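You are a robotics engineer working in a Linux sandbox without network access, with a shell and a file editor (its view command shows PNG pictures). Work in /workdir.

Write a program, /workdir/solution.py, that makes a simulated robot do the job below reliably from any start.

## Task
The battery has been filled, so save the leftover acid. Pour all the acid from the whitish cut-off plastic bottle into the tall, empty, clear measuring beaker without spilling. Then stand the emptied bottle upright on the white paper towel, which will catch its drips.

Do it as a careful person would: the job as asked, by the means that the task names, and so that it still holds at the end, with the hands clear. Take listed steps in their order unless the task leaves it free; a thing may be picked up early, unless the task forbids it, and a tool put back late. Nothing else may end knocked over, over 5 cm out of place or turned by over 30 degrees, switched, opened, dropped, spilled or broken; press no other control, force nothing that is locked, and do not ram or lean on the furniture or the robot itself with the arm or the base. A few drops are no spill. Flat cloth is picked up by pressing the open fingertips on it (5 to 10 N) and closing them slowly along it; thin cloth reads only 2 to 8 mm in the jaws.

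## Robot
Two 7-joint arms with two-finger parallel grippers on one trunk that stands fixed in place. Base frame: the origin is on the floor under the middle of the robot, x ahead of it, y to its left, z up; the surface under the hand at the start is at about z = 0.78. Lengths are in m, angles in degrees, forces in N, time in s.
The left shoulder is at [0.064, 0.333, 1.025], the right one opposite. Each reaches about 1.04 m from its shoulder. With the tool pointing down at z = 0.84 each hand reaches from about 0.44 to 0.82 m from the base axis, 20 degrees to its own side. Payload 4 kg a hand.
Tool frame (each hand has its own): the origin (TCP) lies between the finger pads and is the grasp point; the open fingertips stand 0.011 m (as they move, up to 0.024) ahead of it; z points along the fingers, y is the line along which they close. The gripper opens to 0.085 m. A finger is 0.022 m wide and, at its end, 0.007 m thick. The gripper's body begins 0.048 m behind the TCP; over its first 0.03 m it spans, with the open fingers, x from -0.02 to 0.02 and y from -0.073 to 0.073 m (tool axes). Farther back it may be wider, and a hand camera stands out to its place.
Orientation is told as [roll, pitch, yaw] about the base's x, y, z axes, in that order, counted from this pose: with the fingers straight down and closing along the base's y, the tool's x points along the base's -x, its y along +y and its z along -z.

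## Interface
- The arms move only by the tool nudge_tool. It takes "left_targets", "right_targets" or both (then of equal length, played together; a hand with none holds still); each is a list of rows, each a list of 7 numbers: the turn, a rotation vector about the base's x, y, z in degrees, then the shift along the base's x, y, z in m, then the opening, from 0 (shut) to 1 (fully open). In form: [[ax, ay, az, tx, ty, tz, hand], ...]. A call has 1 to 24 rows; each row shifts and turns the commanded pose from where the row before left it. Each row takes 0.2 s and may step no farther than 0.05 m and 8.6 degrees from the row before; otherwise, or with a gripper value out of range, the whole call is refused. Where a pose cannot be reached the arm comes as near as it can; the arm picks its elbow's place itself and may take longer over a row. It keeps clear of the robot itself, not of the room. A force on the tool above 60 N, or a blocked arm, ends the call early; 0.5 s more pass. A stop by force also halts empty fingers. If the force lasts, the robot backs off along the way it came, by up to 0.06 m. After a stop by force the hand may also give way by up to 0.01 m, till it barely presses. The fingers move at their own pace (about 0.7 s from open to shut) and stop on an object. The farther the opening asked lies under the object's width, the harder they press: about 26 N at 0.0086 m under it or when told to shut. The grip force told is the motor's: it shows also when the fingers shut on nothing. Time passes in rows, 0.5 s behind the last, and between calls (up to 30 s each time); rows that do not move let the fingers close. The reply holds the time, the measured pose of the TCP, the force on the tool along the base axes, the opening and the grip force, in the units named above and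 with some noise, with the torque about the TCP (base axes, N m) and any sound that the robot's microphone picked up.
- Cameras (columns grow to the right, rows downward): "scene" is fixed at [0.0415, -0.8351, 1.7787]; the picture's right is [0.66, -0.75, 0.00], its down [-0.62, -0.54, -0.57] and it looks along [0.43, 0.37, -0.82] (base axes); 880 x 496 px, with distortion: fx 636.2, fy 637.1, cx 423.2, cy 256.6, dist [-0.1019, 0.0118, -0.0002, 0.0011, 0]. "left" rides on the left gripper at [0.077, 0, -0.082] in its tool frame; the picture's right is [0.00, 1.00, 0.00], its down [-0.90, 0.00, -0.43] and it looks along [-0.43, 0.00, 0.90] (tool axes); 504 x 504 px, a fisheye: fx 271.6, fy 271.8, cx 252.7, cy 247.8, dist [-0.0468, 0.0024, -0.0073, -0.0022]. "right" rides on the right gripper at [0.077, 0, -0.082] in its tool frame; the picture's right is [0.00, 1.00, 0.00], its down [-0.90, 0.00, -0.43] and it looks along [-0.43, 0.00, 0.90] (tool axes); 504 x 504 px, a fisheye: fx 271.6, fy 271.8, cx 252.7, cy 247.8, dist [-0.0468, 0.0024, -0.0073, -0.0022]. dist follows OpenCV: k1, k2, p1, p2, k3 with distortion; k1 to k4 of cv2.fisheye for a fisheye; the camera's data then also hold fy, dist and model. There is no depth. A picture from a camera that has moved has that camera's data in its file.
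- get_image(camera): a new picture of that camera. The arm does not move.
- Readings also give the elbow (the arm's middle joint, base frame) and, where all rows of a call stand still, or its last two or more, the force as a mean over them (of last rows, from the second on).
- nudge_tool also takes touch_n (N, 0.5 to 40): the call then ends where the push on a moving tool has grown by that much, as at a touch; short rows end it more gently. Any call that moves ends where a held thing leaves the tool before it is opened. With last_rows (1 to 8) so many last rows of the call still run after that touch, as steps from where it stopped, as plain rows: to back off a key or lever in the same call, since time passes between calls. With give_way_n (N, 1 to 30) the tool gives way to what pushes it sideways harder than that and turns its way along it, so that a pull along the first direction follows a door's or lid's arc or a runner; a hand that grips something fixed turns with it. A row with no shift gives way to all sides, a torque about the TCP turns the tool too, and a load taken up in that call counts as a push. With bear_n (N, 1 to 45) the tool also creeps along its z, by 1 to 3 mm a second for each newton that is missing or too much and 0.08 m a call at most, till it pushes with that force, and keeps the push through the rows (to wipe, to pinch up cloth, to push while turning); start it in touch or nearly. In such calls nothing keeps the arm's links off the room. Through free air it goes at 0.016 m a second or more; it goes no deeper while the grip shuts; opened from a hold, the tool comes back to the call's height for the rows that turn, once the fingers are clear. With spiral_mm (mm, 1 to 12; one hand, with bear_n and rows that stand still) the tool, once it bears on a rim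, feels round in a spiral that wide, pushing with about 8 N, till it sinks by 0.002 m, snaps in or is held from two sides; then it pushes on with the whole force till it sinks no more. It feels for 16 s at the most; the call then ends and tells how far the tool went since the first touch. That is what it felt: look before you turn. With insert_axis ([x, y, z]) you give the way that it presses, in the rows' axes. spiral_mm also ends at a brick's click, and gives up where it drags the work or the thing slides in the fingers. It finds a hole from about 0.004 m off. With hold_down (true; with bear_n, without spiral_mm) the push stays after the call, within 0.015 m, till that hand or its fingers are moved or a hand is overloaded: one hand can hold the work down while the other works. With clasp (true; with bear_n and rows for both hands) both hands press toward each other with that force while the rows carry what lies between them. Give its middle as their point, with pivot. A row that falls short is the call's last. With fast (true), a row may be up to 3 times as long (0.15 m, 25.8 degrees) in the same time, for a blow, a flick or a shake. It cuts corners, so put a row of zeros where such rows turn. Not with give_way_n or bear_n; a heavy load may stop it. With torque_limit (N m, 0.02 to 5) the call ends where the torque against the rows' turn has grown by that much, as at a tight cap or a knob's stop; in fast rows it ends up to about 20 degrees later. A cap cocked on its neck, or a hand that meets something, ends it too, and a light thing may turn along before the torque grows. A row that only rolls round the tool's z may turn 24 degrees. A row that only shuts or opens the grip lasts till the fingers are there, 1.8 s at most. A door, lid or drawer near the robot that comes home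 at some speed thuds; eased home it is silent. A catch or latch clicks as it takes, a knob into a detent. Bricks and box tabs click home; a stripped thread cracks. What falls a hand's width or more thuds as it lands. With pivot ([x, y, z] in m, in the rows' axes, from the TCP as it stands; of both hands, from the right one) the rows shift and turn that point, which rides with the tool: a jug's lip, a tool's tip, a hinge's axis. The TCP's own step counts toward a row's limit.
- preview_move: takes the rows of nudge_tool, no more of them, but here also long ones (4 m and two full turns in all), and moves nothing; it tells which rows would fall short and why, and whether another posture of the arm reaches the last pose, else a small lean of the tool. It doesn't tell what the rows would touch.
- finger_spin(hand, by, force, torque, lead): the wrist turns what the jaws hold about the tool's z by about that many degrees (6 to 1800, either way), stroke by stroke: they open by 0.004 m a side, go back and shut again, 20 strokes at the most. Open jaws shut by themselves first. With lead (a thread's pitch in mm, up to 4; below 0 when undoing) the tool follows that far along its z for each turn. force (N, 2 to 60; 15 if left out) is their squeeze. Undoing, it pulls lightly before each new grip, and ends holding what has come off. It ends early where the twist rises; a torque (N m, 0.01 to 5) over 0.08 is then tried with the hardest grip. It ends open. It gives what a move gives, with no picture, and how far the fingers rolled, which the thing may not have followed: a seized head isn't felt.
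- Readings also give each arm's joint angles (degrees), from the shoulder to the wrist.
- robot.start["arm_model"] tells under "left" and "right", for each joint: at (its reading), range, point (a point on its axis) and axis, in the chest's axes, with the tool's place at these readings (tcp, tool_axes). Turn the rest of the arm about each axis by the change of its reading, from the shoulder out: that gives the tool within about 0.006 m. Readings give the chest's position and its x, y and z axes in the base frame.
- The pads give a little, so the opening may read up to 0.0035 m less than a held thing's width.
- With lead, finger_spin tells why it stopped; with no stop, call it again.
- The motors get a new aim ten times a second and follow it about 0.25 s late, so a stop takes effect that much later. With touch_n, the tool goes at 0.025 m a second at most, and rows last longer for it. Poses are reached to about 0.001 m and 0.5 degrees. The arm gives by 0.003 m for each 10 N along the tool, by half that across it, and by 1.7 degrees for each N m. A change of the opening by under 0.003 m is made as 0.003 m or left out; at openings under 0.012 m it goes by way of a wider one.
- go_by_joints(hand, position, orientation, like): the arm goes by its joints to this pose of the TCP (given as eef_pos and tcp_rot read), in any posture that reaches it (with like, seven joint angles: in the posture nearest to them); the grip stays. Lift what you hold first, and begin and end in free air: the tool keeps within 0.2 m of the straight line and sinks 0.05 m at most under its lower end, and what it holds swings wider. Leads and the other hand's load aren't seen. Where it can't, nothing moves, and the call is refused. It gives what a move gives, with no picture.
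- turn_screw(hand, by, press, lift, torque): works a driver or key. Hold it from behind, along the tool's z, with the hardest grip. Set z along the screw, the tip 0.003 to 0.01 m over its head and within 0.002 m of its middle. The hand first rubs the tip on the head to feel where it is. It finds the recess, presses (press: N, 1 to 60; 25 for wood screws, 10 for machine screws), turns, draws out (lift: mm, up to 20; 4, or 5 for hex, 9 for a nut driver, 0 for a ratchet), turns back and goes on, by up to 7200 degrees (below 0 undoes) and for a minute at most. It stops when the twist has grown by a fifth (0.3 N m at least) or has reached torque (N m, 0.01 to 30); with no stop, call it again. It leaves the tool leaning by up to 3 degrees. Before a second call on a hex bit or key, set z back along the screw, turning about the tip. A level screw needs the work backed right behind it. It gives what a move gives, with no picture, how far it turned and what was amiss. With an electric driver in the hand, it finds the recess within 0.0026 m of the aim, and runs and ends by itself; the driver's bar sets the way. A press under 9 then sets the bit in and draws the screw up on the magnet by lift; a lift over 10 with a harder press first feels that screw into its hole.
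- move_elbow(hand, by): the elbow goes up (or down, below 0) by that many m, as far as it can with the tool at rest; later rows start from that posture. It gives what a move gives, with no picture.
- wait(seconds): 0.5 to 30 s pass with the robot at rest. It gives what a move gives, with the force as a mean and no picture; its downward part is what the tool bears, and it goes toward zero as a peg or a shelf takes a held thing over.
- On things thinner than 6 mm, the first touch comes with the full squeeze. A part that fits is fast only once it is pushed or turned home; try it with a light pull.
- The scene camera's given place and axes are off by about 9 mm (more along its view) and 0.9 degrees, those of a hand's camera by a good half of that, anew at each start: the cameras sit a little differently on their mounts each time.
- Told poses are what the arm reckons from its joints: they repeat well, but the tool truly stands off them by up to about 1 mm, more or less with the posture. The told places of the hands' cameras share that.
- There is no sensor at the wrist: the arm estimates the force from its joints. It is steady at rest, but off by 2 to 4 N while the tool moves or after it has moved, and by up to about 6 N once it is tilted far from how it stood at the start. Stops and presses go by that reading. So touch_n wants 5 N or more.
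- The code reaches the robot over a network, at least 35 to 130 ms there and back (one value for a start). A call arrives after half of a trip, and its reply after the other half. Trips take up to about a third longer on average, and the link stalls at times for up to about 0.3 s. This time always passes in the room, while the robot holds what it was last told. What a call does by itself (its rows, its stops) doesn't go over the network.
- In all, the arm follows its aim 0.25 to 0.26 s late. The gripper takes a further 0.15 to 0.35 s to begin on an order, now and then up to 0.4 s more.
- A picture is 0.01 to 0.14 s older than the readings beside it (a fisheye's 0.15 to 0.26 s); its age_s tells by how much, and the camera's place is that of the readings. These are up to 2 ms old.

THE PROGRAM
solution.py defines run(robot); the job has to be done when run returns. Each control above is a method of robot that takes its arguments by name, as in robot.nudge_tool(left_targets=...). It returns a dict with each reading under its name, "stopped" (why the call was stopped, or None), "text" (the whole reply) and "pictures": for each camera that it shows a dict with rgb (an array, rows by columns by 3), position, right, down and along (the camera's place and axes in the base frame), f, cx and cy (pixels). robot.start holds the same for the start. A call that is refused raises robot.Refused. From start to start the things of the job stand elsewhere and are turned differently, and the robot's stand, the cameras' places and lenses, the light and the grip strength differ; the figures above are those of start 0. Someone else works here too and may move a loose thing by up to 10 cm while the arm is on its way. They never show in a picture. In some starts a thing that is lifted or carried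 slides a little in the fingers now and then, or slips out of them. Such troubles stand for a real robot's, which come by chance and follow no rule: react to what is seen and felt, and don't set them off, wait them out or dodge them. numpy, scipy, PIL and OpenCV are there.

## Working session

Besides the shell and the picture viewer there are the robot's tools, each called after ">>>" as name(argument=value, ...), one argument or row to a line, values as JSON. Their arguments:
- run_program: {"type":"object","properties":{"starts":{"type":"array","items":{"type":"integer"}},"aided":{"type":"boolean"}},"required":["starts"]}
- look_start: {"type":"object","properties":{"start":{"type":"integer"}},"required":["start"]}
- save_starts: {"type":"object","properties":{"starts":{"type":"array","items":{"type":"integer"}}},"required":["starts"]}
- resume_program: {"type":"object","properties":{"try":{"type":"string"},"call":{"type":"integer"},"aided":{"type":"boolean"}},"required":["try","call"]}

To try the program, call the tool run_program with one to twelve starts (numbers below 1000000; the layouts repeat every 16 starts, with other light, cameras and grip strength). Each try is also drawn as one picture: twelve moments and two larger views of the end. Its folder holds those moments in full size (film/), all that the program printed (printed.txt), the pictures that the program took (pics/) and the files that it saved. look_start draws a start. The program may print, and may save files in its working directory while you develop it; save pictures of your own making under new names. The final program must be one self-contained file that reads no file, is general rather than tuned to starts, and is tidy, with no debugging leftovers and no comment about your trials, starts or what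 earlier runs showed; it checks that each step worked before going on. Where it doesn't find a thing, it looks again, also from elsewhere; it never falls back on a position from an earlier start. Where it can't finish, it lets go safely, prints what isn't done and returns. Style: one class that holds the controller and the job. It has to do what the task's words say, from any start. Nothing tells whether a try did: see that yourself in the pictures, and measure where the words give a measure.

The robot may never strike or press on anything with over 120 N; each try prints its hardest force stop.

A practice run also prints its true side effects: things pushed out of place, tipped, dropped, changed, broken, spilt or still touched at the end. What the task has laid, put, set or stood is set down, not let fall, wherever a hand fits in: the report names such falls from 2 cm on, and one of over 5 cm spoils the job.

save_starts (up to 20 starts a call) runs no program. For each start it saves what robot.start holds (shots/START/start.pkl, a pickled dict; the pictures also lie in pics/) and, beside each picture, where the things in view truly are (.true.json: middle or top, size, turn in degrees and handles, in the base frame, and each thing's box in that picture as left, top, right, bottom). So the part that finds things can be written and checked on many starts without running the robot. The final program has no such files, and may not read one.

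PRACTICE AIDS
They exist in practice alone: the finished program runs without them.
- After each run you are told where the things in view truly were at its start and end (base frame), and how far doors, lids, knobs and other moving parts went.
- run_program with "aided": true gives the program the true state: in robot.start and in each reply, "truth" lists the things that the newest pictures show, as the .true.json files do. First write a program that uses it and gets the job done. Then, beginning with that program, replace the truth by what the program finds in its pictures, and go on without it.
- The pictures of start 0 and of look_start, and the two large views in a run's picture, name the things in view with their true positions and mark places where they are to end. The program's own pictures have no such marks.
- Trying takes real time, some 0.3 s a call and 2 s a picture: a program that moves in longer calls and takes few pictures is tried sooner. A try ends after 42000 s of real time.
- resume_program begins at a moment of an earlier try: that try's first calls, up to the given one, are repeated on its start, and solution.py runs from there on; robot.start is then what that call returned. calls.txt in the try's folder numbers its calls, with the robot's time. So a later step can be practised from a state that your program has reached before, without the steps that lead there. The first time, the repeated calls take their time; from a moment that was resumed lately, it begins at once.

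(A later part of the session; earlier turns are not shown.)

View /workdir/pics/all_scene0.png

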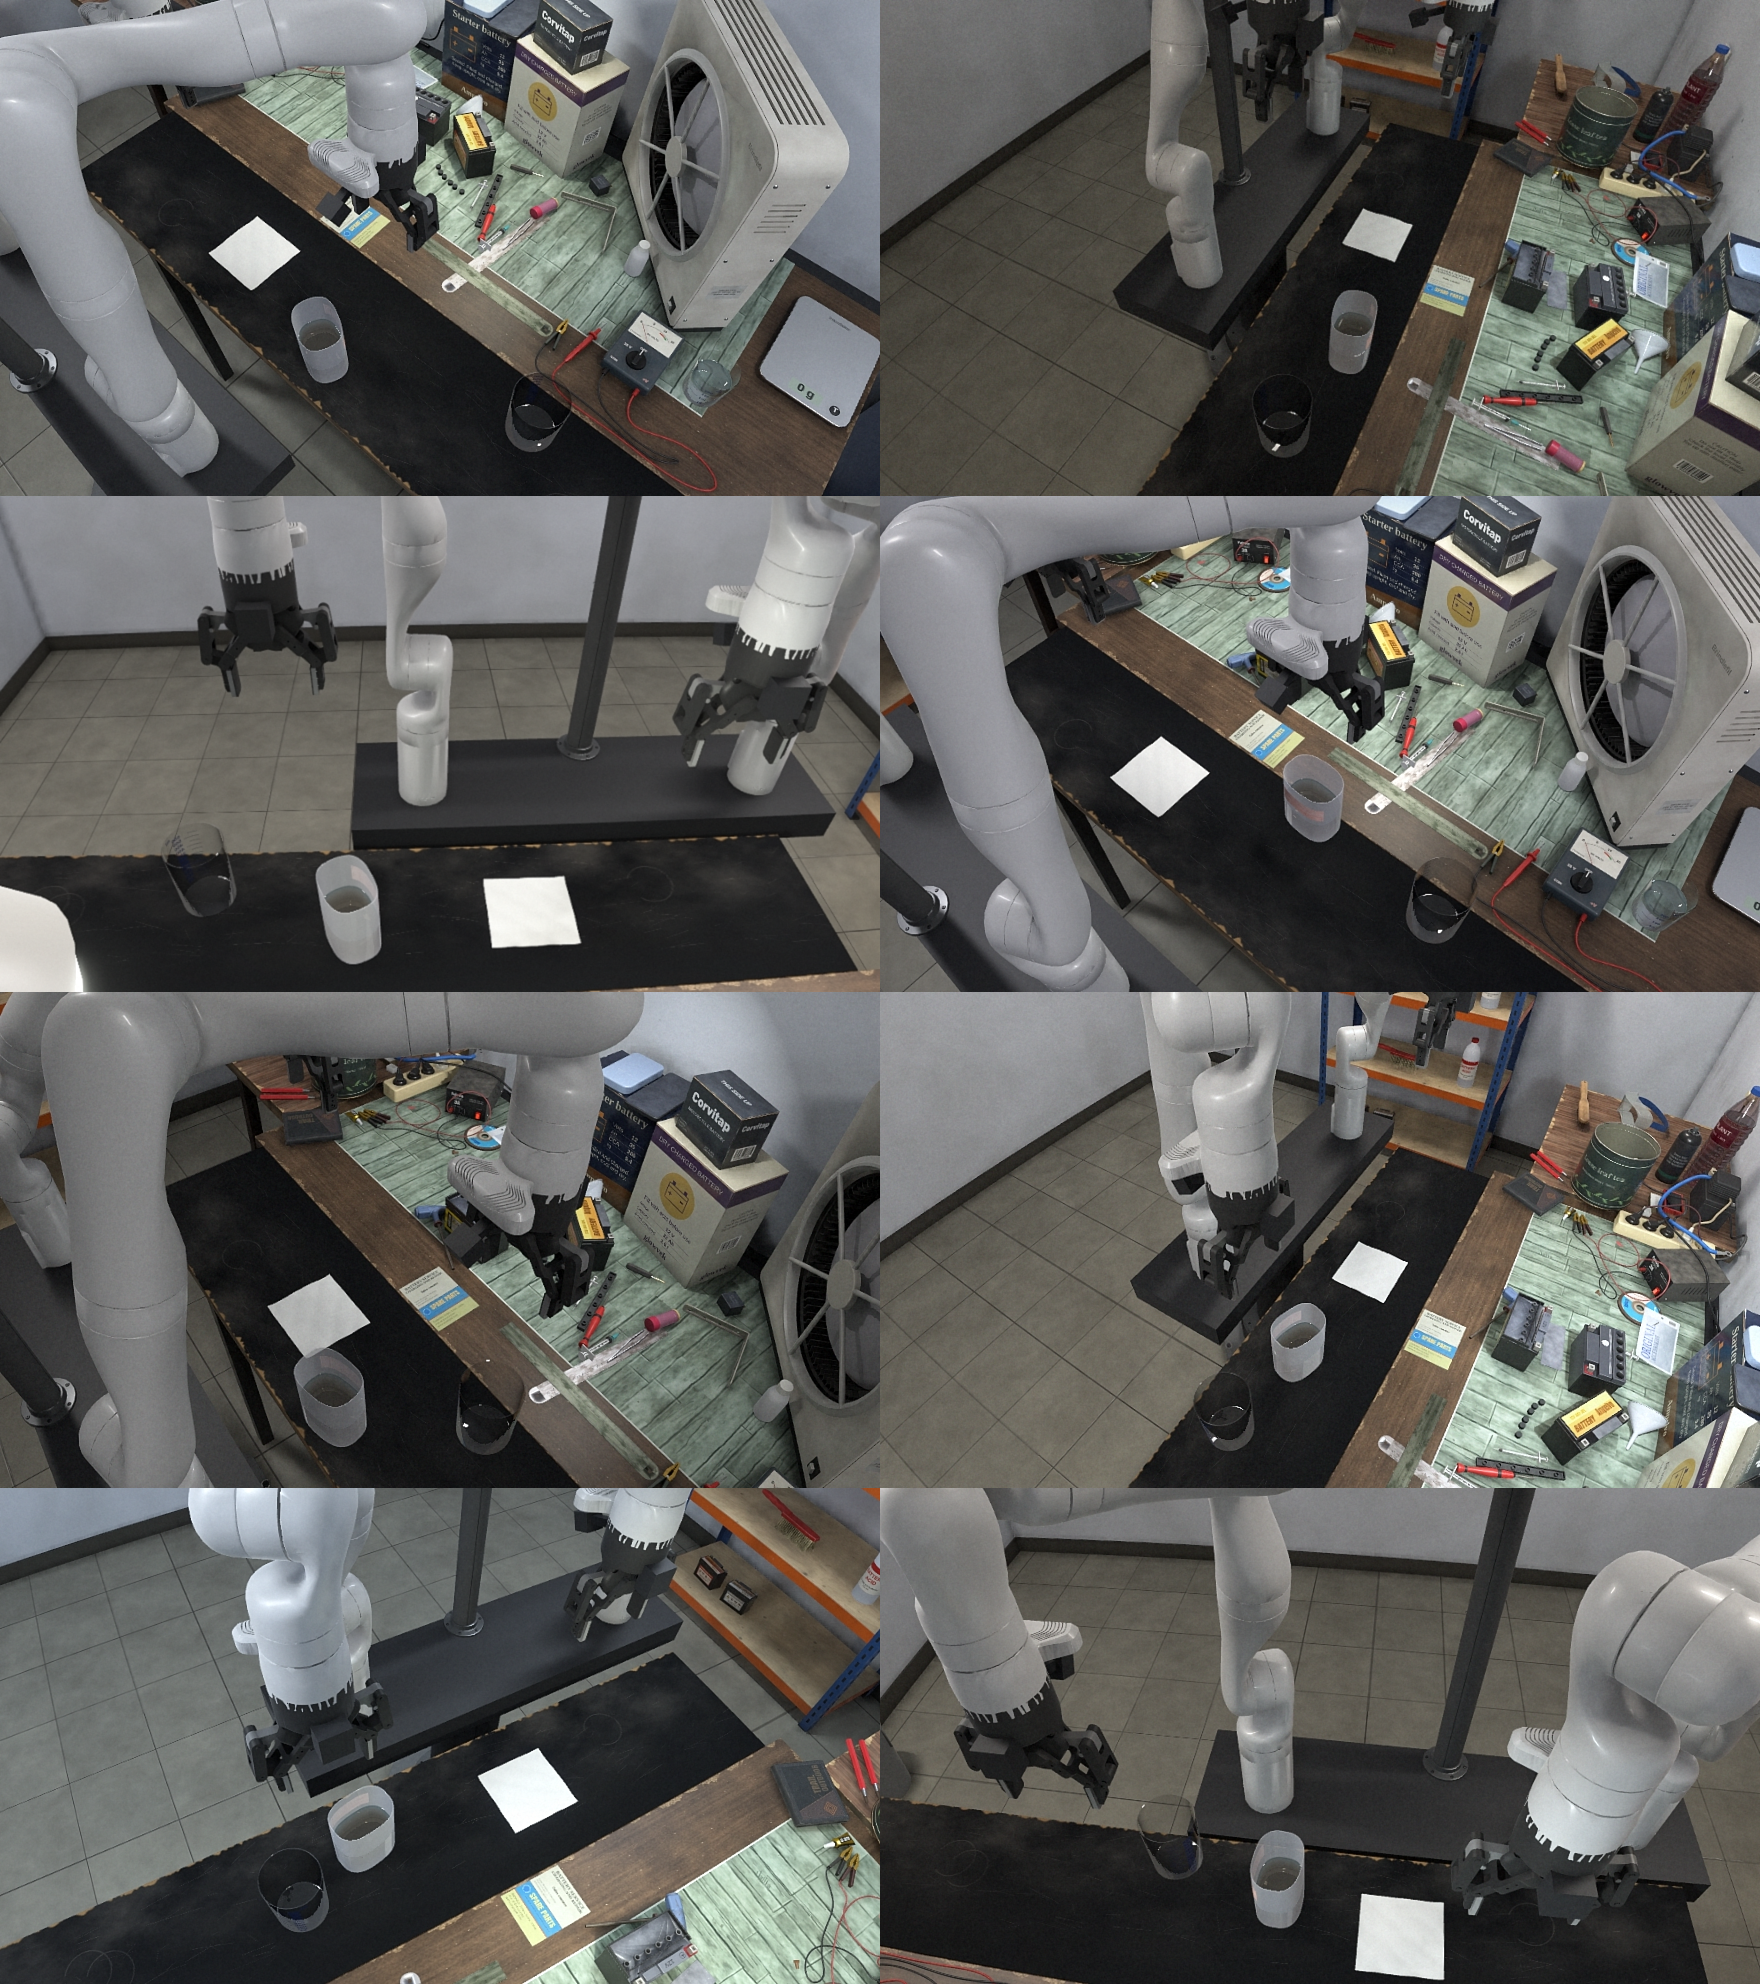

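View /workdir/pics/all_right0.png

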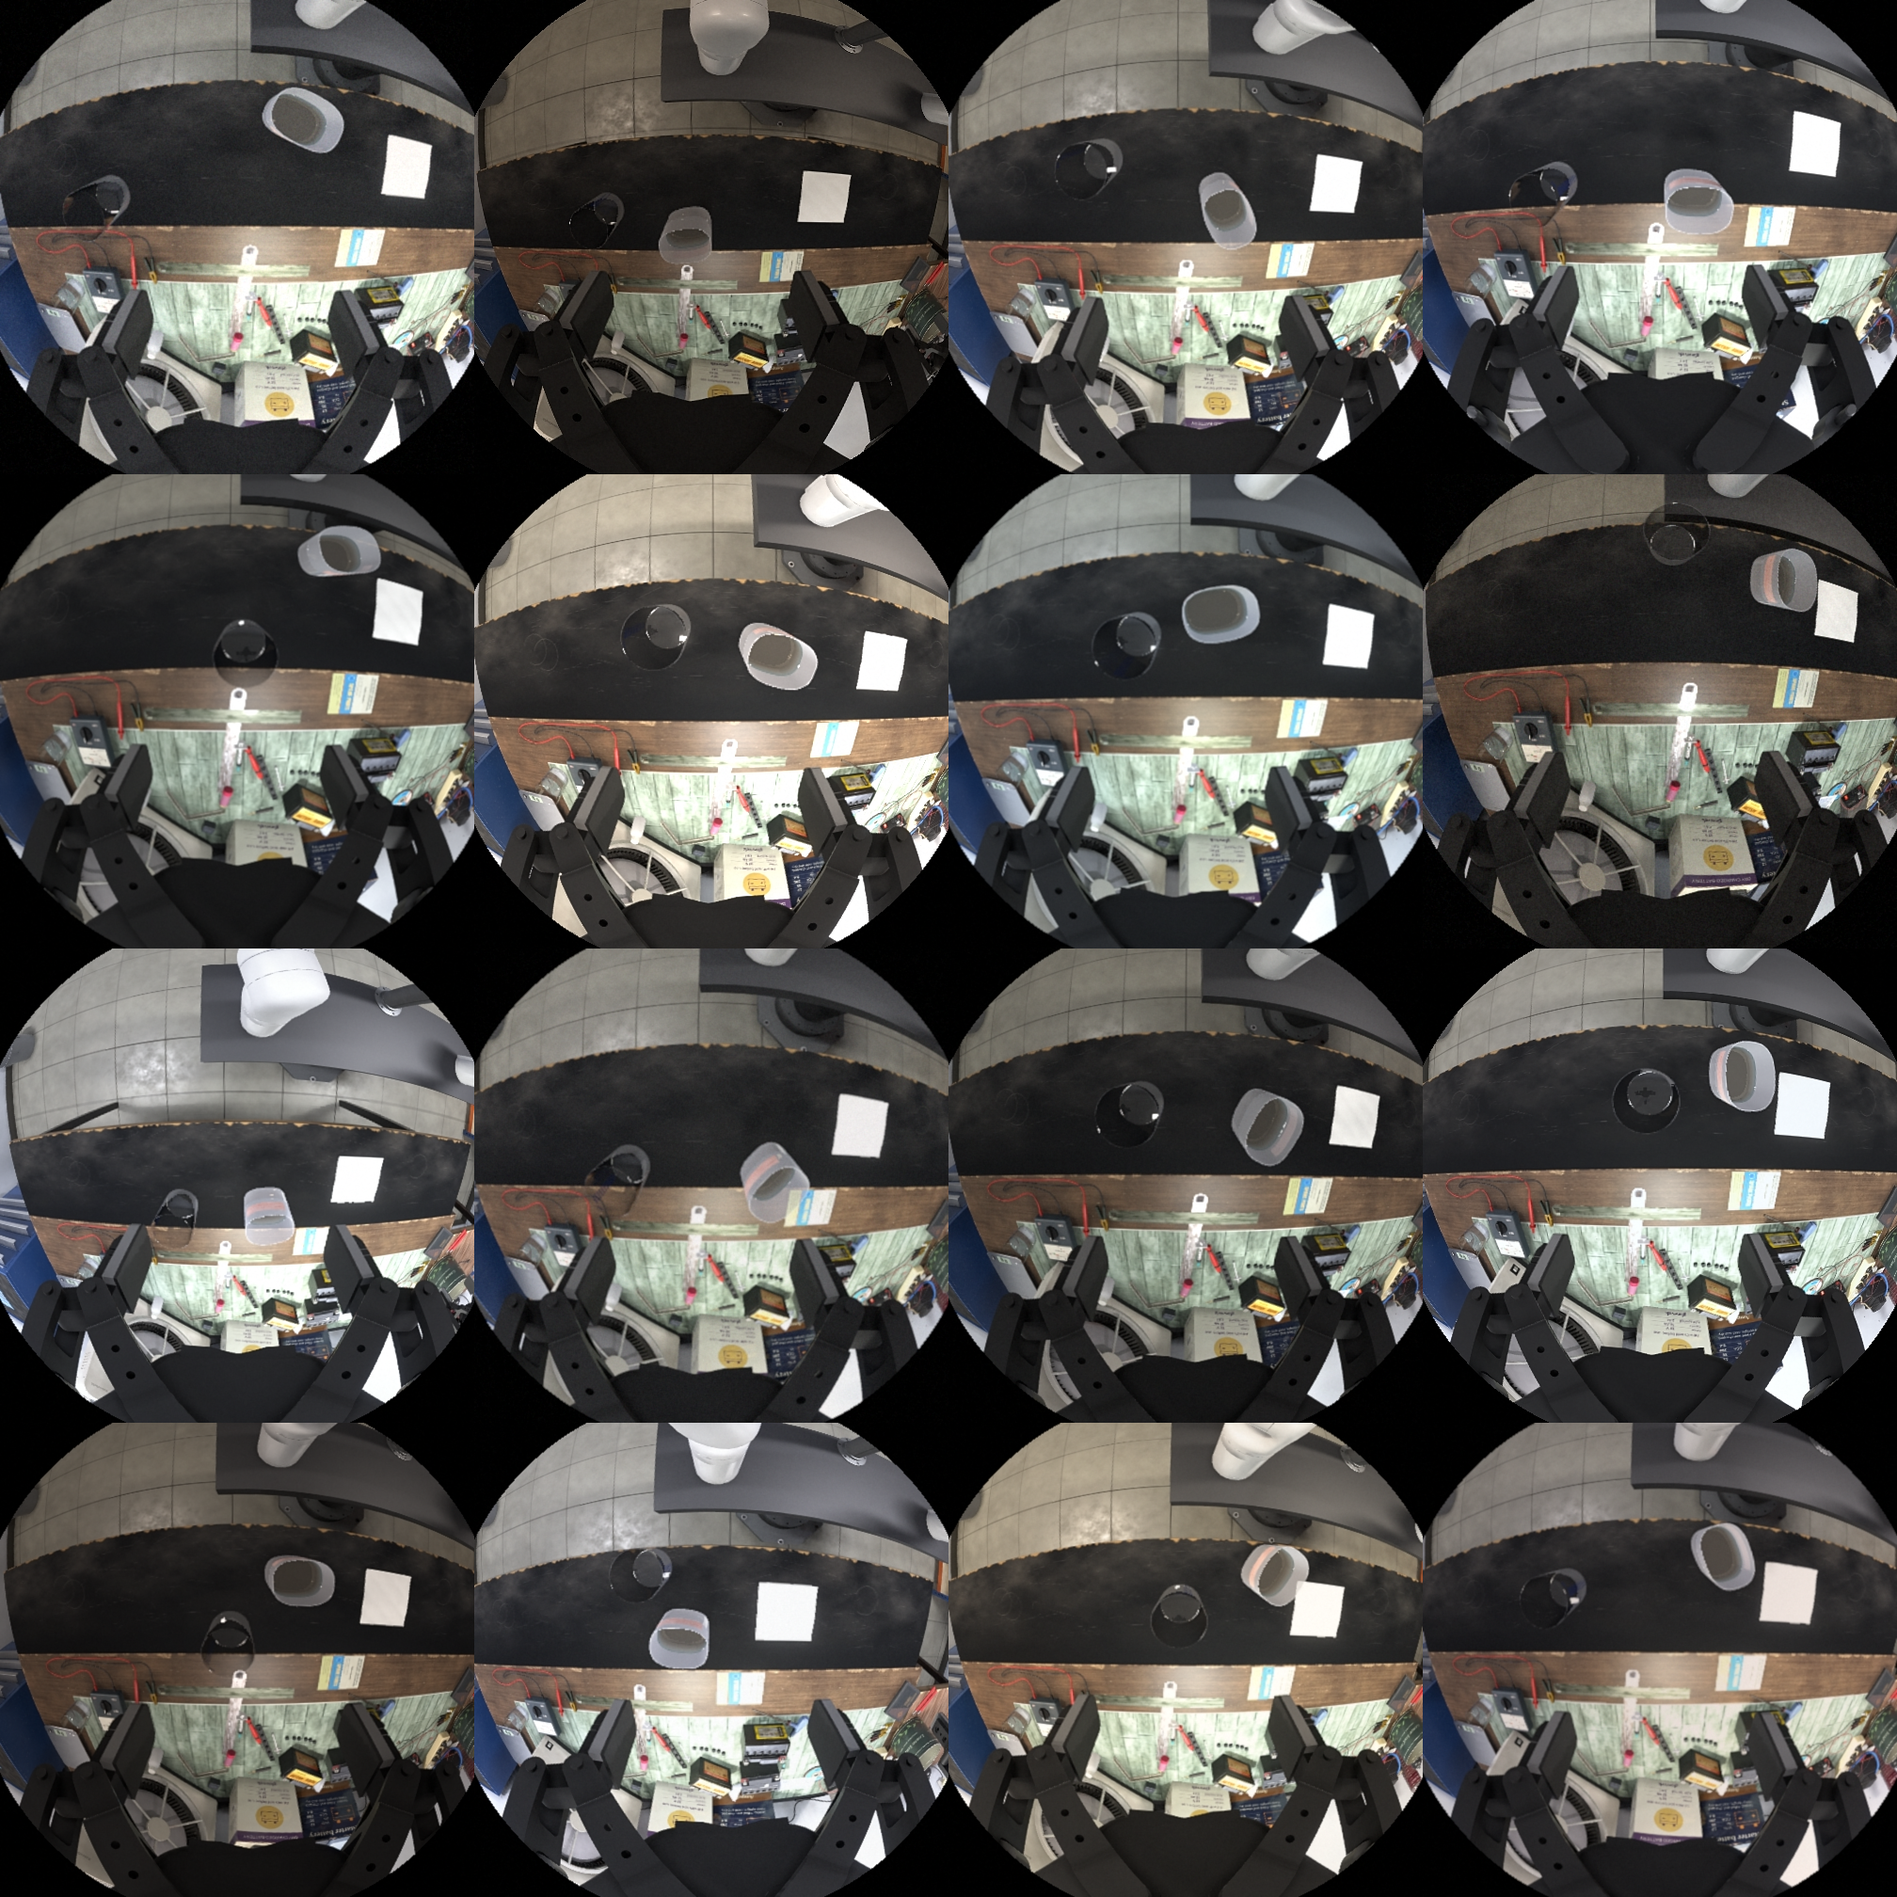

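```bash
cd /workdir; cat > crops.py <<'E'
import json,sys
from PIL import Image
import numpy as np
def crops(name,cam,out,starts,S=320,gamma=1.0):
    im=Image.new('RGB',(S*4,S*((len(starts)+3)//4)))
    for j,i in enumerate(starts):
        t=[t for t in json.load(open(f'shots/{i}/pics/000_{cam}.true.json'))['things'] if t['name']==name]
        if not t: continue
        l,tp,r,b=t[0]['box']; cx,cy=(l+r)/2,(tp+b)/2; h=max(r-l,b-tp)/2+8
        c=Image.open(f'shots/{i}/pics/000_{cam}.png').crop((int(cx-h),int(cy-h),int(cx+h),int(cy+h))).resize((S,S),Image.BICUBIC)
        c=Image.fromarray((255*(np.array(c)/255.)**gamma).astype('uint8'))
        im.paste(c,((j%4)*S,(j//4)*S))
    im.save(out)
crops('cut-off plastic bottle','scene','pics/c1.png',range(16))
crops('tall measuring beaker','right','pics/c2.png',range(16),gamma=0.55)
crops('tall measuring beaker','scene','pics/c3.png',range(16),gamma=0.55)
crops('cut-off plastic bottle','right','pics/c4.png',range(16))
E
python3 crops.py; for i in $(seq 0 15); do python3 - <<E
import pickle,numpy as np
s=pickle.load(open('shots/$i/start.pkl','rb'))
p=s['pictures']['right']
print($i,np.round(p['position']-np.array(s['right_eef_pos']),4),p['along'],p['f'],p['cx'],p['cy'],p['rgb'].shape, s['right_joint angles'], s['chest position'], s['pictures']['scene']['f'])
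E
done
```

```text
0 [-0.0767 -0.0006  0.0818] [ 4.298e-01 -5.000e-04 -9.029e-01] 271.6 252.7 247.8 (504, 504, 3) [0.3, 8.0, 30.2, 79.5, -4.0, 93.6, -150.6] [-0.0, -0.0, 1.0247] 636.2
1 [-0.0768 -0.0011  0.0817] [ 0.4285  0.006  -0.9035] 271.6 252.7 247.8 (504, 504, 3) [-89.7, -18.1, -49.0, 77.5, -15.0, 114.1, -143.9] [0.0001, -0.0001, 1.0248] 503.4
2 [-0.0769 -0.0006  0.0817] [ 0.4295  0.0019 -0.9031] 271.6 252.7 247.8 (504, 504, 3) [-5.6, 4.0, 29.1, 78.3, -2.0, 98.1, -145.5] [0.0, 0.0, 1.0247] 636.2
3 [-0.0769 -0.0003  0.0817] [ 4.316e-01 -9.000e-04 -9.020e-01] 271.6 252.7 247.8 (504, 504, 3) [25.5, 14.6, 60.7, 76.7, -12.7, 95.7, -146.8] [-0.0, 0.0, 1.0249] 636.2
4 [-0.077  -0.0002  0.0815] [ 4.320e-01  6.000e-04 -9.019e-01] 271.6 252.7 247.8 (504, 504, 3) [15.9, 17.8, 52.9, 71.8, -14.4, 97.0, -146.2] [-0.0, 0.0001, 1.0249] 636.2
5 [-0.0764 -0.0008  0.0817] [ 0.4295 -0.0011 -0.9031] 271.6 252.7 247.8 (504, 504, 3) [-10.7, 7.4, 30.9, 80.2, -3.7, 93.5, -138.7] [-0.0001, 0.0, 1.0248] 482.4
6 [-0.077  -0.0005  0.0815] [ 4.331e-01  1.000e-04 -9.013e-01] 271.6 252.7 247.8 (504, 504, 3) [22.0, 11.2, 57.8, 79.2, -9.5, 94.6, -145.5] [-0.0001, 0.0001, 1.0249] 601.4
7 [-0.077  -0.0003  0.0814] [ 4.302e-01  5.000e-04 -9.028e-01] 271.6 252.7 247.8 (504, 504, 3) [26.3, 12.5, 64.9, 75.0, -11.5, 99.4, -143.9] [0.0001, -0.0001, 1.0247] 612.2
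8 [-0.0772 -0.0003  0.0816] [ 4.326e-01  3.000e-04 -9.016e-01] 271.6 252.7 247.8 (504, 504, 3) [-74.5, -17.1, -34.4, 82.3, -10.5, 111.5, -142.6] [-0.0001, -0.0001, 1.0248] 518.9
9 [-0.0769 -0.0005  0.082 ] [ 0.4267 -0.0029 -0.9044] 271.6 252.7 247.8 (504, 504, 3) [37.8, 16.5, 76.8, 79.3, -15.9, 96.5, -143.2] [-0.0, -0.0, 1.0249] 519.0
10 [-0.0768 -0.0004  0.0817] [ 4.311e-01  1.000e-04 -9.023e-01] 271.6 252.7 247.8 (504, 504, 3) [-0.6, 7.4, 30.1, 80.0, -3.7, 93.5, -149.7] [0.0001, -0.0, 1.0248] 636.2
11 [-0.077  -0.0002  0.0818] [ 0.4283 -0.0019 -0.9036] 271.6 252.7 247.8 (504, 504, 3) [22.9, 12.3, 58.5, 78.6, -10.5, 94.9, -145.9] [-0.0001, 0.0001, 1.0247] 608.7
12 [-0.0769 -0.0007  0.0816] [ 4.303e-01 -8.000e-04 -9.027e-01] 271.6 252.7 247.8 (504, 504, 3) [2.9, -0.3, 18.1, 77.3, 0.1, 103.0, -164.8] [-0.0, -0.0, 1.0248] 636.2
13 [-0.0768 -0.0004  0.0816] [ 0.4282  0.     -0.9037] 271.6 252.7 247.8 (504, 504, 3) [80.3, -19.3, 52.8, 84.7, 16.0, 106.6, 155.6] [0.0002, -0.0, 1.0251] 589.6
14 [-0.0767 -0.0003  0.0821] [ 0.4281 -0.0022 -0.9037] 271.6 252.7 247.8 (504, 504, 3) [-27.3, -2.5, -5.8, 81.4, -0.2, 101.2, -158.6] [0.0, -0.0001, 1.0247] 547.7
15 [-0.0771  0.0002  0.0814] [ 0.433  -0.0024 -0.9014] 271.6 252.7 247.8 (504, 504, 3) [-0.6, 0.7, 12.1, 80.0, -0.2, 99.1, -167.4] [-0.0, 0.0001, 1.0248] 636.2
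```

View /workdir/pics/c1.png

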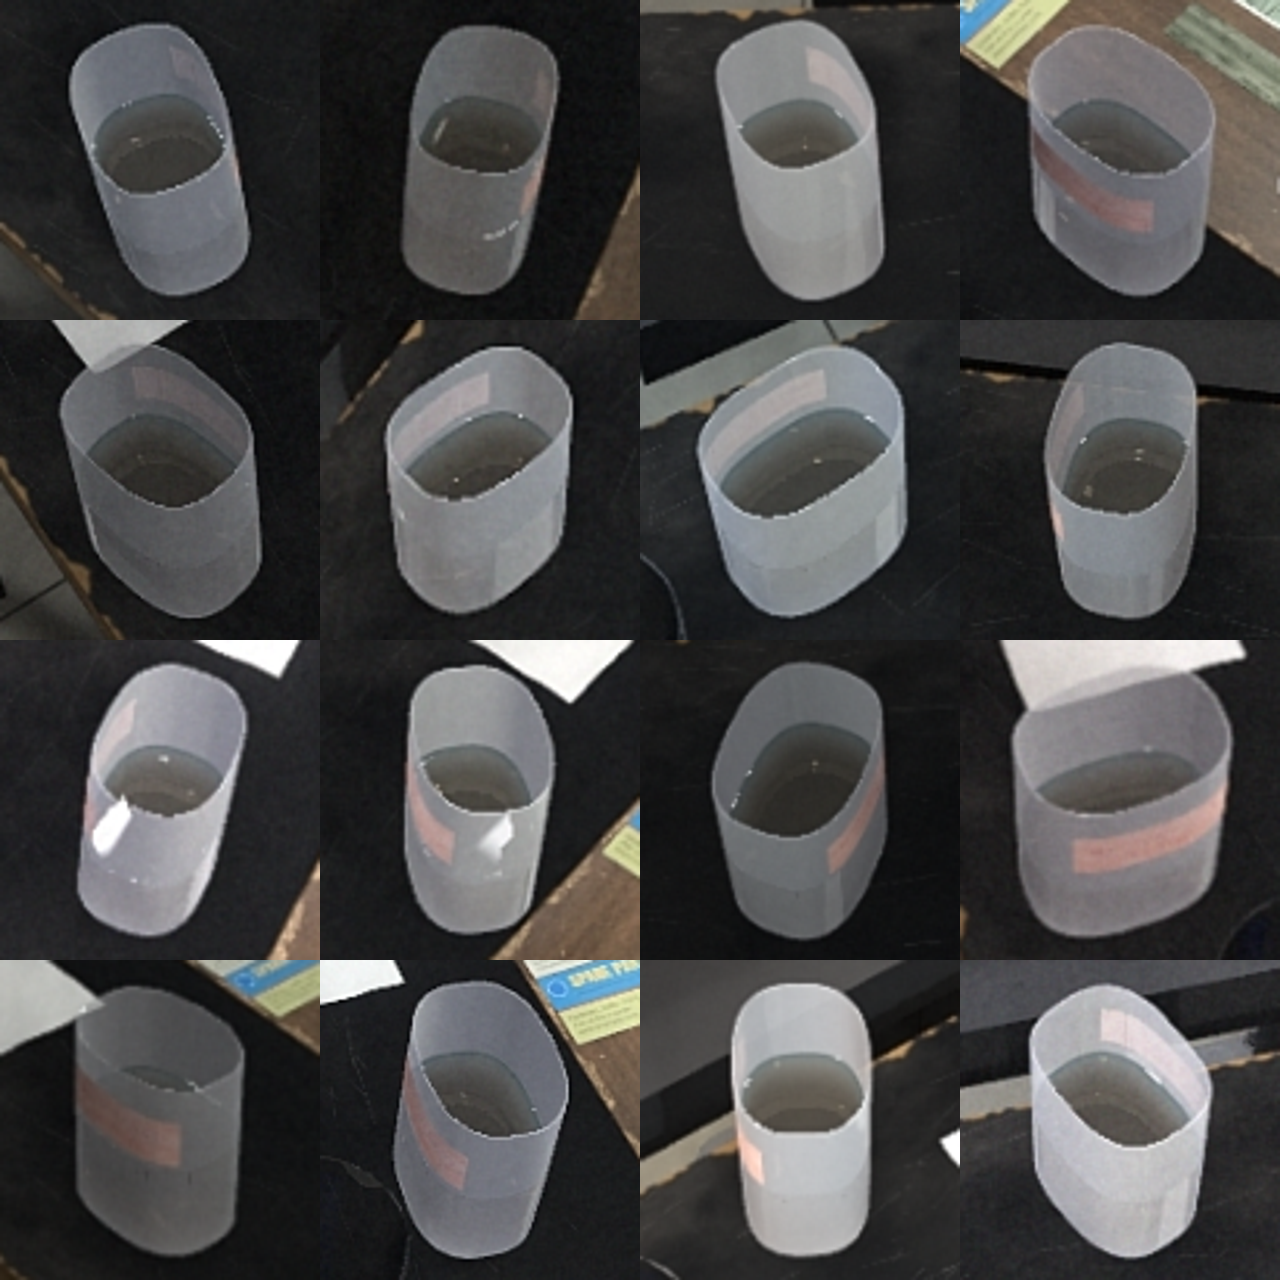

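View /workdir/pics/c2.png

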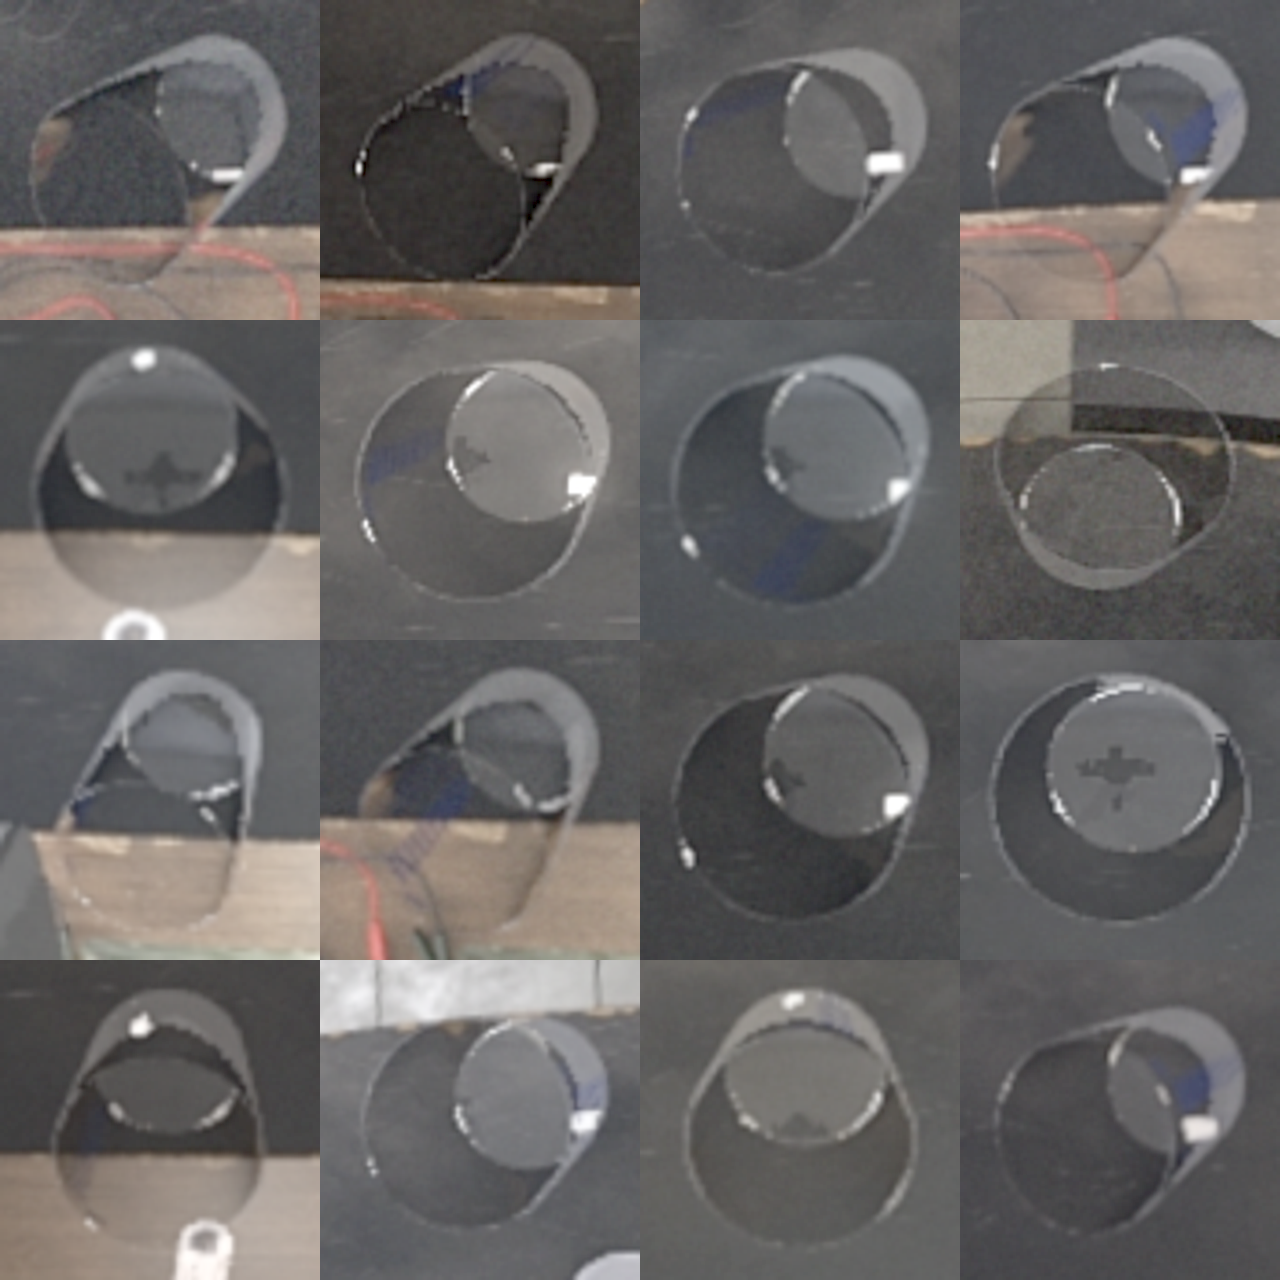

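View /workdir/pics/c4.png

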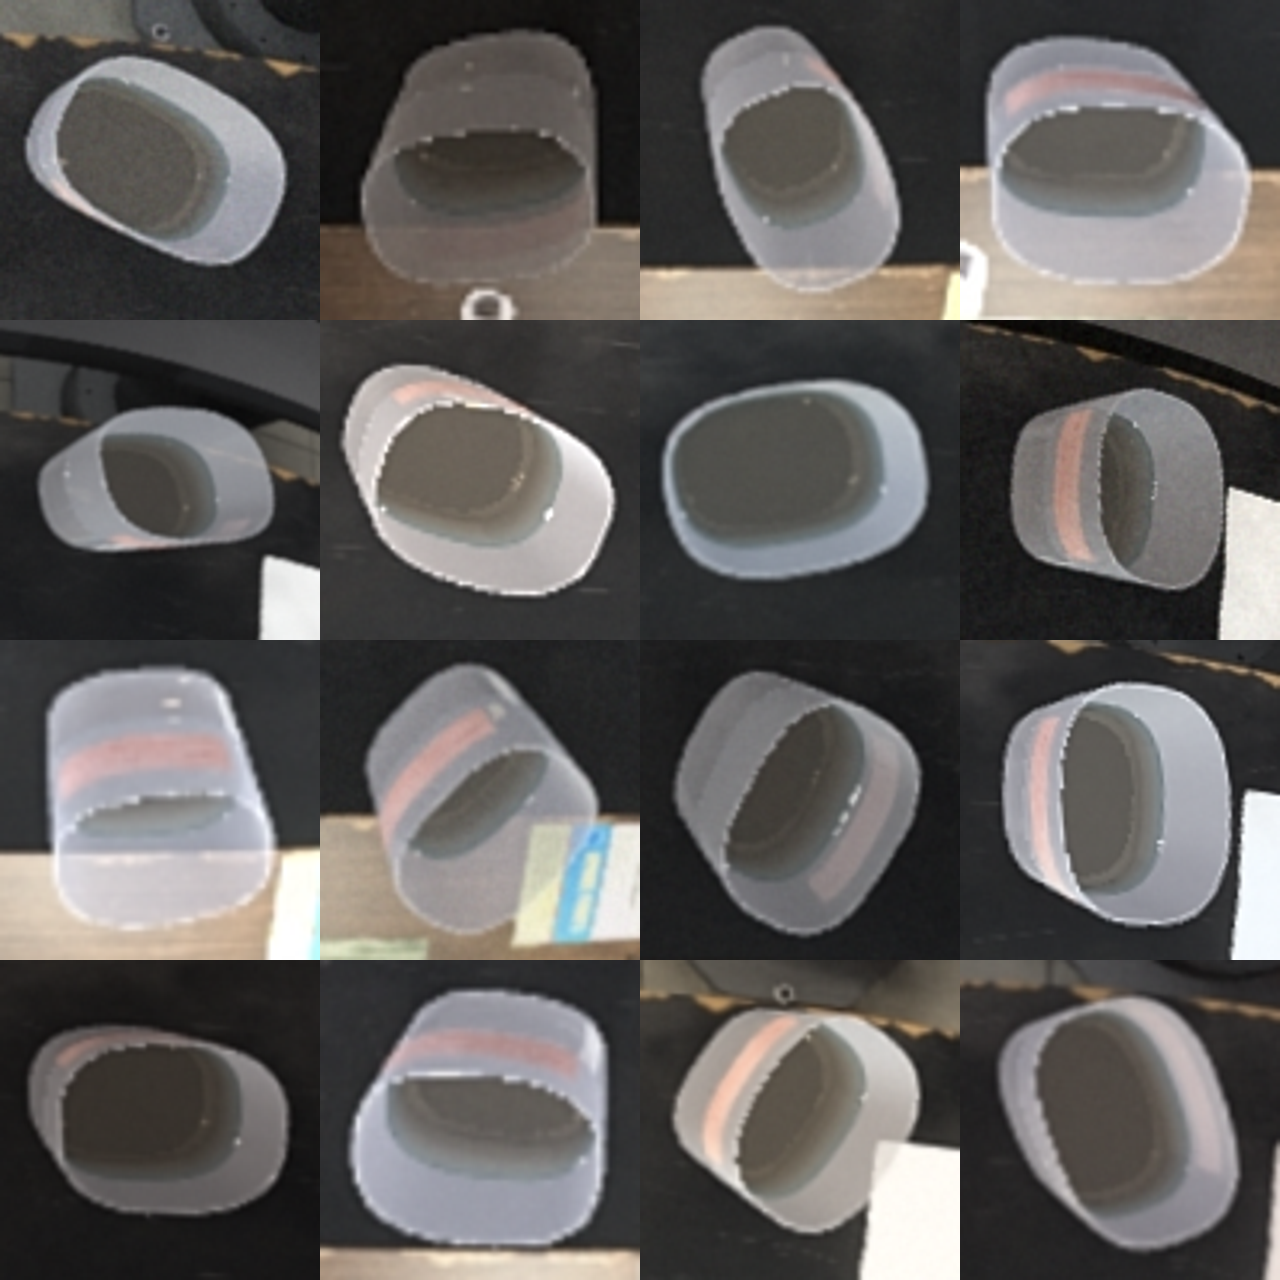

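```bash
mkdir -p /workdir/dev; cd /workdir/dev; cat > kin.py <<'E'
import numpy as np, pickle, json
from scipy.spatial.transform import Rotation as Rot
R0=np.diag([-1.,1,-1])
def rv(v): return Rot.from_rotvec(v).as_matrix()
class Arm:
    def __init__(s,start,hand):
        m=start['arm_model'][hand]
        C=np.array(start['chest axes']).T; c=np.array(start['chest position'])
        s.at=np.radians(m['at']); s.lim=np.radians(m['range'])
        s.P=np.array(m['point'])@C.T+c; s.A=np.array(m['axis'])@C.T
        s.A/=np.linalg.norm(s.A,axis=1)[:,None]
        s.tcp=C@np.array(m['tcp'])+c; s.R=C@np.array(m['tool_axes']).T
    def fk(s,q):
        R=np.eye(3); t=np.zeros(3); P=[];A=[]
        for i in range(7):
            P.append(R@s.P[i]+t); A.append(R@s.A[i])
            a=s.A[i]; th=q[i]-s.at[i]
            K=np.array([[0,-a[2],a[1]],[a[2],0,-a[0]],[-a[1],a[0],0]])
            r=np.eye(3)+np.sin(th)*K+(1-np.cos(th))*K@K
            t=R@(s.P[i]-r@s.P[i])+t; R=R@r
        return R@s.tcp+t,R@s.R,np.array(P),np.array(A)
    def ik(s,p,R,q,it=60):
        q=q.copy()
        for k in range(it):
            pp,RR,P,A=s.fk(q)
            e=np.r_[p-pp,0.3*Rot.from_matrix(R@RR.T).as_rotvec()]
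            if np.linalg.norm(e)<3e-4: return q,True
            J=np.r_[np.cross(A,pp-P).T,0.3*A.T]
            d=J.T@np.linalg.solve(J@J.T+1e-4*np.eye(6),e)
            d*=min(1,0.4/np.abs(d).max())
            q=np.clip(q+d,s.lim[:,0],s.lim[:,1])
        return q,False
def side(head,dip):
    h,d=np.radians([head,dip])
    z=np.array([np.cos(h)*np.cos(d),np.sin(h)*np.cos(d),-np.sin(d)])
    x=np.array([np.cos(h)*np.sin(d),np.sin(h)*np.sin(d),np.cos(d)])
    return np.c_[x,np.cross(z,x),z]
def load(i):
    s=pickle.load(open(f'/workdir/shots/{i}/start.pkl','rb'))
    th={}
    for c in ['scene','left','right']:
        for t in json.load(open(f'/workdir/shots/{i}/pics/000_{c}.true.json'))['things']: th[t['name']]=t
    return s,th
E
cat > a1.py <<'E'
from kin import *
np.set_printoptions(precision=3,suppress=True,linewidth=150)
s,th=load(3); a=Arm(s,'right')
print(a.fk(np.zeros(7)))
rng=np.random.default_rng(0)
b=np.array(th['cut-off plastic bottle']['centre'])
for head in (-94,):
  R=side(head,15); p=b-0.09*R[:,2]
  for k in range(40):
    q,ok=a.ik(p,R,rng.uniform(a.lim[:,0],a.lim[:,1]))
    if ok:
        P=a.fk(q)[2]
        if P[3,2]>1.15: print(np.degrees(q).round(),P[3],P[5])
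E
python3 a1.py
```

```text
(array([ 0.06 , -0.329,  2.07 ]), array([[-1., -0., -0.],
       [ 0., -1., -0.],
       [-0., -0.,  1.]]), array([[ 0.06 , -0.33 ,  0.896],
       [ 0.06 , -0.335,  1.025],
       [ 0.06 , -0.342,  1.235],
       [ 0.06 , -0.335,  1.446],
       [ 0.06 , -0.329,  1.654],
       [ 0.06 , -0.329,  1.76 ],
       [ 0.06 , -0.329,  1.927]]), array([[ 0.,  0.,  1.],
       [ 0.,  1.,  0.],
       [-0.,  0., -1.],
       [ 0.,  1., -0.],
       [-0., -0., -1.],
       [ 0.,  1.,  0.],
       [ 0.,  0., -1.]]))
[  34.   64.   -1.   82.   50.   97. -155.] [ 0.375 -0.121  1.208] [ 0.513 -0.014  0.946]
[-150.  -64.  175.   83.   54.   98. -156.] [ 0.381 -0.128  1.208] [ 0.513 -0.014  0.946]
[  44.   65.   17.   83.   40.   89. -146.] [ 0.338 -0.068  1.202] [ 0.513 -0.014  0.946]
[  17.   70.  -34.   81. -113. -117.   13.] [ 0.44  -0.223  1.17 ] [ 0.513 -0.014  0.946]
[  42.   64.   12.   83.   42.   91. -148.] [ 0.347 -0.081  1.205] [ 0.513 -0.014  0.947]
[  43.   65.   15.   83. -139.  -90.   33.] [ 0.342 -0.074  1.204] [ 0.513 -0.014  0.946]
[  17.   70.  -34.   81. -113. -117.   13.] [ 0.44  -0.223  1.17 ] [ 0.513 -0.014  0.946]
[-150.  -64.  175.   83. -126.  -98.   24.] [ 0.38  -0.127  1.208] [ 0.513 -0.014  0.946]
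[  17.   70.  -34.   81. -113. -117.   13.] [ 0.44  -0.223  1.17 ] [ 0.513 -0.014  0.946]
```

```bash
cd /workdir/dev; cat > expbase.py <<'E'
import numpy as np, pickle, json
from scipy.spatial.transform import Rotation as Rot
np.set_printoptions(precision=4,suppress=True,linewidth=170)
R0=np.diag([-1.,1,-1])
def rv(v): return Rot.from_rotvec(v).as_matrix()
def side(head,dip):
    h,d=np.radians([head,dip])
    z=np.array([np.cos(h)*np.cos(d),np.sin(h)*np.cos(d),-np.sin(d)])
    x=np.array([np.cos(h)*np.sin(d),np.sin(h)*np.sin(d),np.cos(d)])
    return np.c_[x,np.cross(z,x),z]
def eul(R): return Rot.from_matrix(R@R0).as_euler('xyz',degrees=True).tolist()
class X:
    def __init__(s,robot):
        s.r=robot; s.last=robot.start; s.g={'left':1.,'right':1.}; s.th={}; s.upd(robot.start); s.log=[]
    def upd(s,r):
        if 'right_eef_pos' in r: s.last=r
        for t in r.get('truth',[]) or []: s.th[t['name']]=t
        return r
    def pose(s,h='right'):
        return np.array(s.last[h+'_eef_pos']),Rot.from_euler('xyz',s.last[h+'_tcp_rot'],degrees=True).as_matrix()@R0
    def path(s,poses,h='right',g=None,**kw):
        if g is not None: s.g[h]=g
        p,R=s.pose(h); rows=[]
        for p2,R2 in poses:
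            rows.append(np.r_[np.degrees(Rot.from_matrix(R2@R.T).as_rotvec()),p2-p,s.g[h]].tolist()); p,R=p2,R2
        for i in range(0,len(rows),24):
            r=s.upd(s.r.nudge_tool(**{h+'_targets':rows[i:i+24]},**kw))
            if r['stopped']: print('STOP',r['stopped']); break
        return r
    def move(s,p2,R2=None,h='right',g=None,step=0.03,turn=7,**kw):
        p,R=s.pose(h); R2=R if R2 is None else R2; p2=np.array(p2)
        w=Rot.from_matrix(R2@R.T).as_rotvec()
        n=int(max(1,np.ceil(np.linalg.norm(p2-p)/step),np.ceil(np.degrees(np.linalg.norm(w))/turn)))
        return s.path([(p+(p2-p)*k/n,rv(w*k/n)@R) for k in range(1,n+1)],h,g,**kw)
    def show(s,tag,h='right'):
        r=s.last
        print(tag,r['time_s'],r[h+'_eef_pos'],r[h+'_tcp_rot'],'F',r[h+'_contact_force'],'T',r[h+'_torque'],'w',r[h+'_grip_width'],r[h+'_finger_force'],'q',r[h+'_joint angles'])
E
cat expbase.py > ../solution.py; cat >> ../solution.py <<'E'
def run(robot):
    x=X(robot)
    print(robot.start['truth'])
    b=x.th['cut-off plastic bottle']; k=x.th['tall measuring beaker']; tw=x.th['white paper towel']
    r=x.move([0.42,0.36,1.2],h='left',step=0.05); print(r['text']); print(r.keys(), r['pictures'].keys())
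    B=np.array(b['centre']); head=b['yaw']
    if np.sin(np.radians(head))>0: head-=180
    R=side(head,15); e=np.array([np.cos(np.radians(head)),np.sin(np.radians(head)),0])
    G=B-0.012*e; G[2]=0.78+0.062
    r=x.upd(robot.go_by_joints(hand='right',position=(G-0.1*R[:,2]+[0,0,0.15]).tolist(),orientation=eul(R),like=[43,65,15,83,-139,-90,33])); print(r['text'])
    r=x.upd(robot.get_image(camera='right')); print(r['text'],r.keys())
    r=robot.preview_move(right_targets=[[0,0,0,0,0,-0.15,1],[0,0,0,0,-0.1,0,1],[0,0,0,0,-1.5,0,1]]); print(r)
    x.move(G-0.1*R[:,2],R); x.show('pre')
    x.upd(robot.get_image(camera='right'))
    x.move(G,R,step=0.015); x.show('at')
    x.upd(robot.get_image(camera='right'))
    x.upd(robot.wait(seconds=1)); x.show('wait')
    for w in (0.076,0.072,0.069,0.066,0.063):
        x.move(G,R,g=w/0.085); x.upd(robot.wait(seconds=0.5)); x.show('close %s'%w)
    x.upd(robot.get_image(camera='right'))
    x.move(G+[0,0,0.02],R,step=0.01); x.upd(robot.wait(seconds=1)); x.show('lift')
    x.upd(robot.get_image(camera='right')); print(x.th['cut-off plastic bottle'])
    # pitch pour over the far end
    p,R=x.pose()
    lip=B+0.049*e; lip[2]=0.905+0.02
    lt=R.T@(lip-p)
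    K=np.array(k['centre'])
    y=np.cross([0,0,1],e)
    def pose(th):
        Rr=rv(y*np.radians(th))@R
        d=np.interp(th,[0,40,70,100,125],[0.065,0.035,0.02,0.012,0.008])
        z=np.interp(th,[0,40,60,90,125],[0.03,0.03,0.025,0.015,0.015])
        L=K-d*e; L[2]=0.9+z
        return L-Rr@lt,Rr
    x.move(*pose(0),step=0.015); x.show('carry'); x.upd(robot.get_image(camera='right'))
    a=0
    for nxt in (40,50,60,70,80,90,100,115):
        r=x.path([pose(t) for t in np.arange(a+2,nxt+.1,2 if a<40 else 1)]); a=nxt
        x.show('tilt %d'%a); print(r['text'].split('chest axes')[-1])
        x.upd(robot.get_image(camera='right')); x.upd(robot.get_image(camera='scene'))
        print(x.th['cut-off plastic bottle'],x.th['tall measuring beaker'])
    x.path([pose(t) for t in np.arange(110,-1,-5)])
    x.upd(robot.wait(seconds=1)); x.show('back')
    T=np.array(tw['centre'])-0.012*e; T[2]=G[2]+0.02
    x.move(T,R); x.show('over')
    x.move(T-[0,0,0.03],R,step=0.003,touch_n=6); x.show('down')
    p,R=x.pose()
    x.move(p,R,g=1); x.show('open')
    x.move(p-0.1*R[:,2],R); x.upd(robot.get_image(camera='right'))
E
```

```text
(no output)
```

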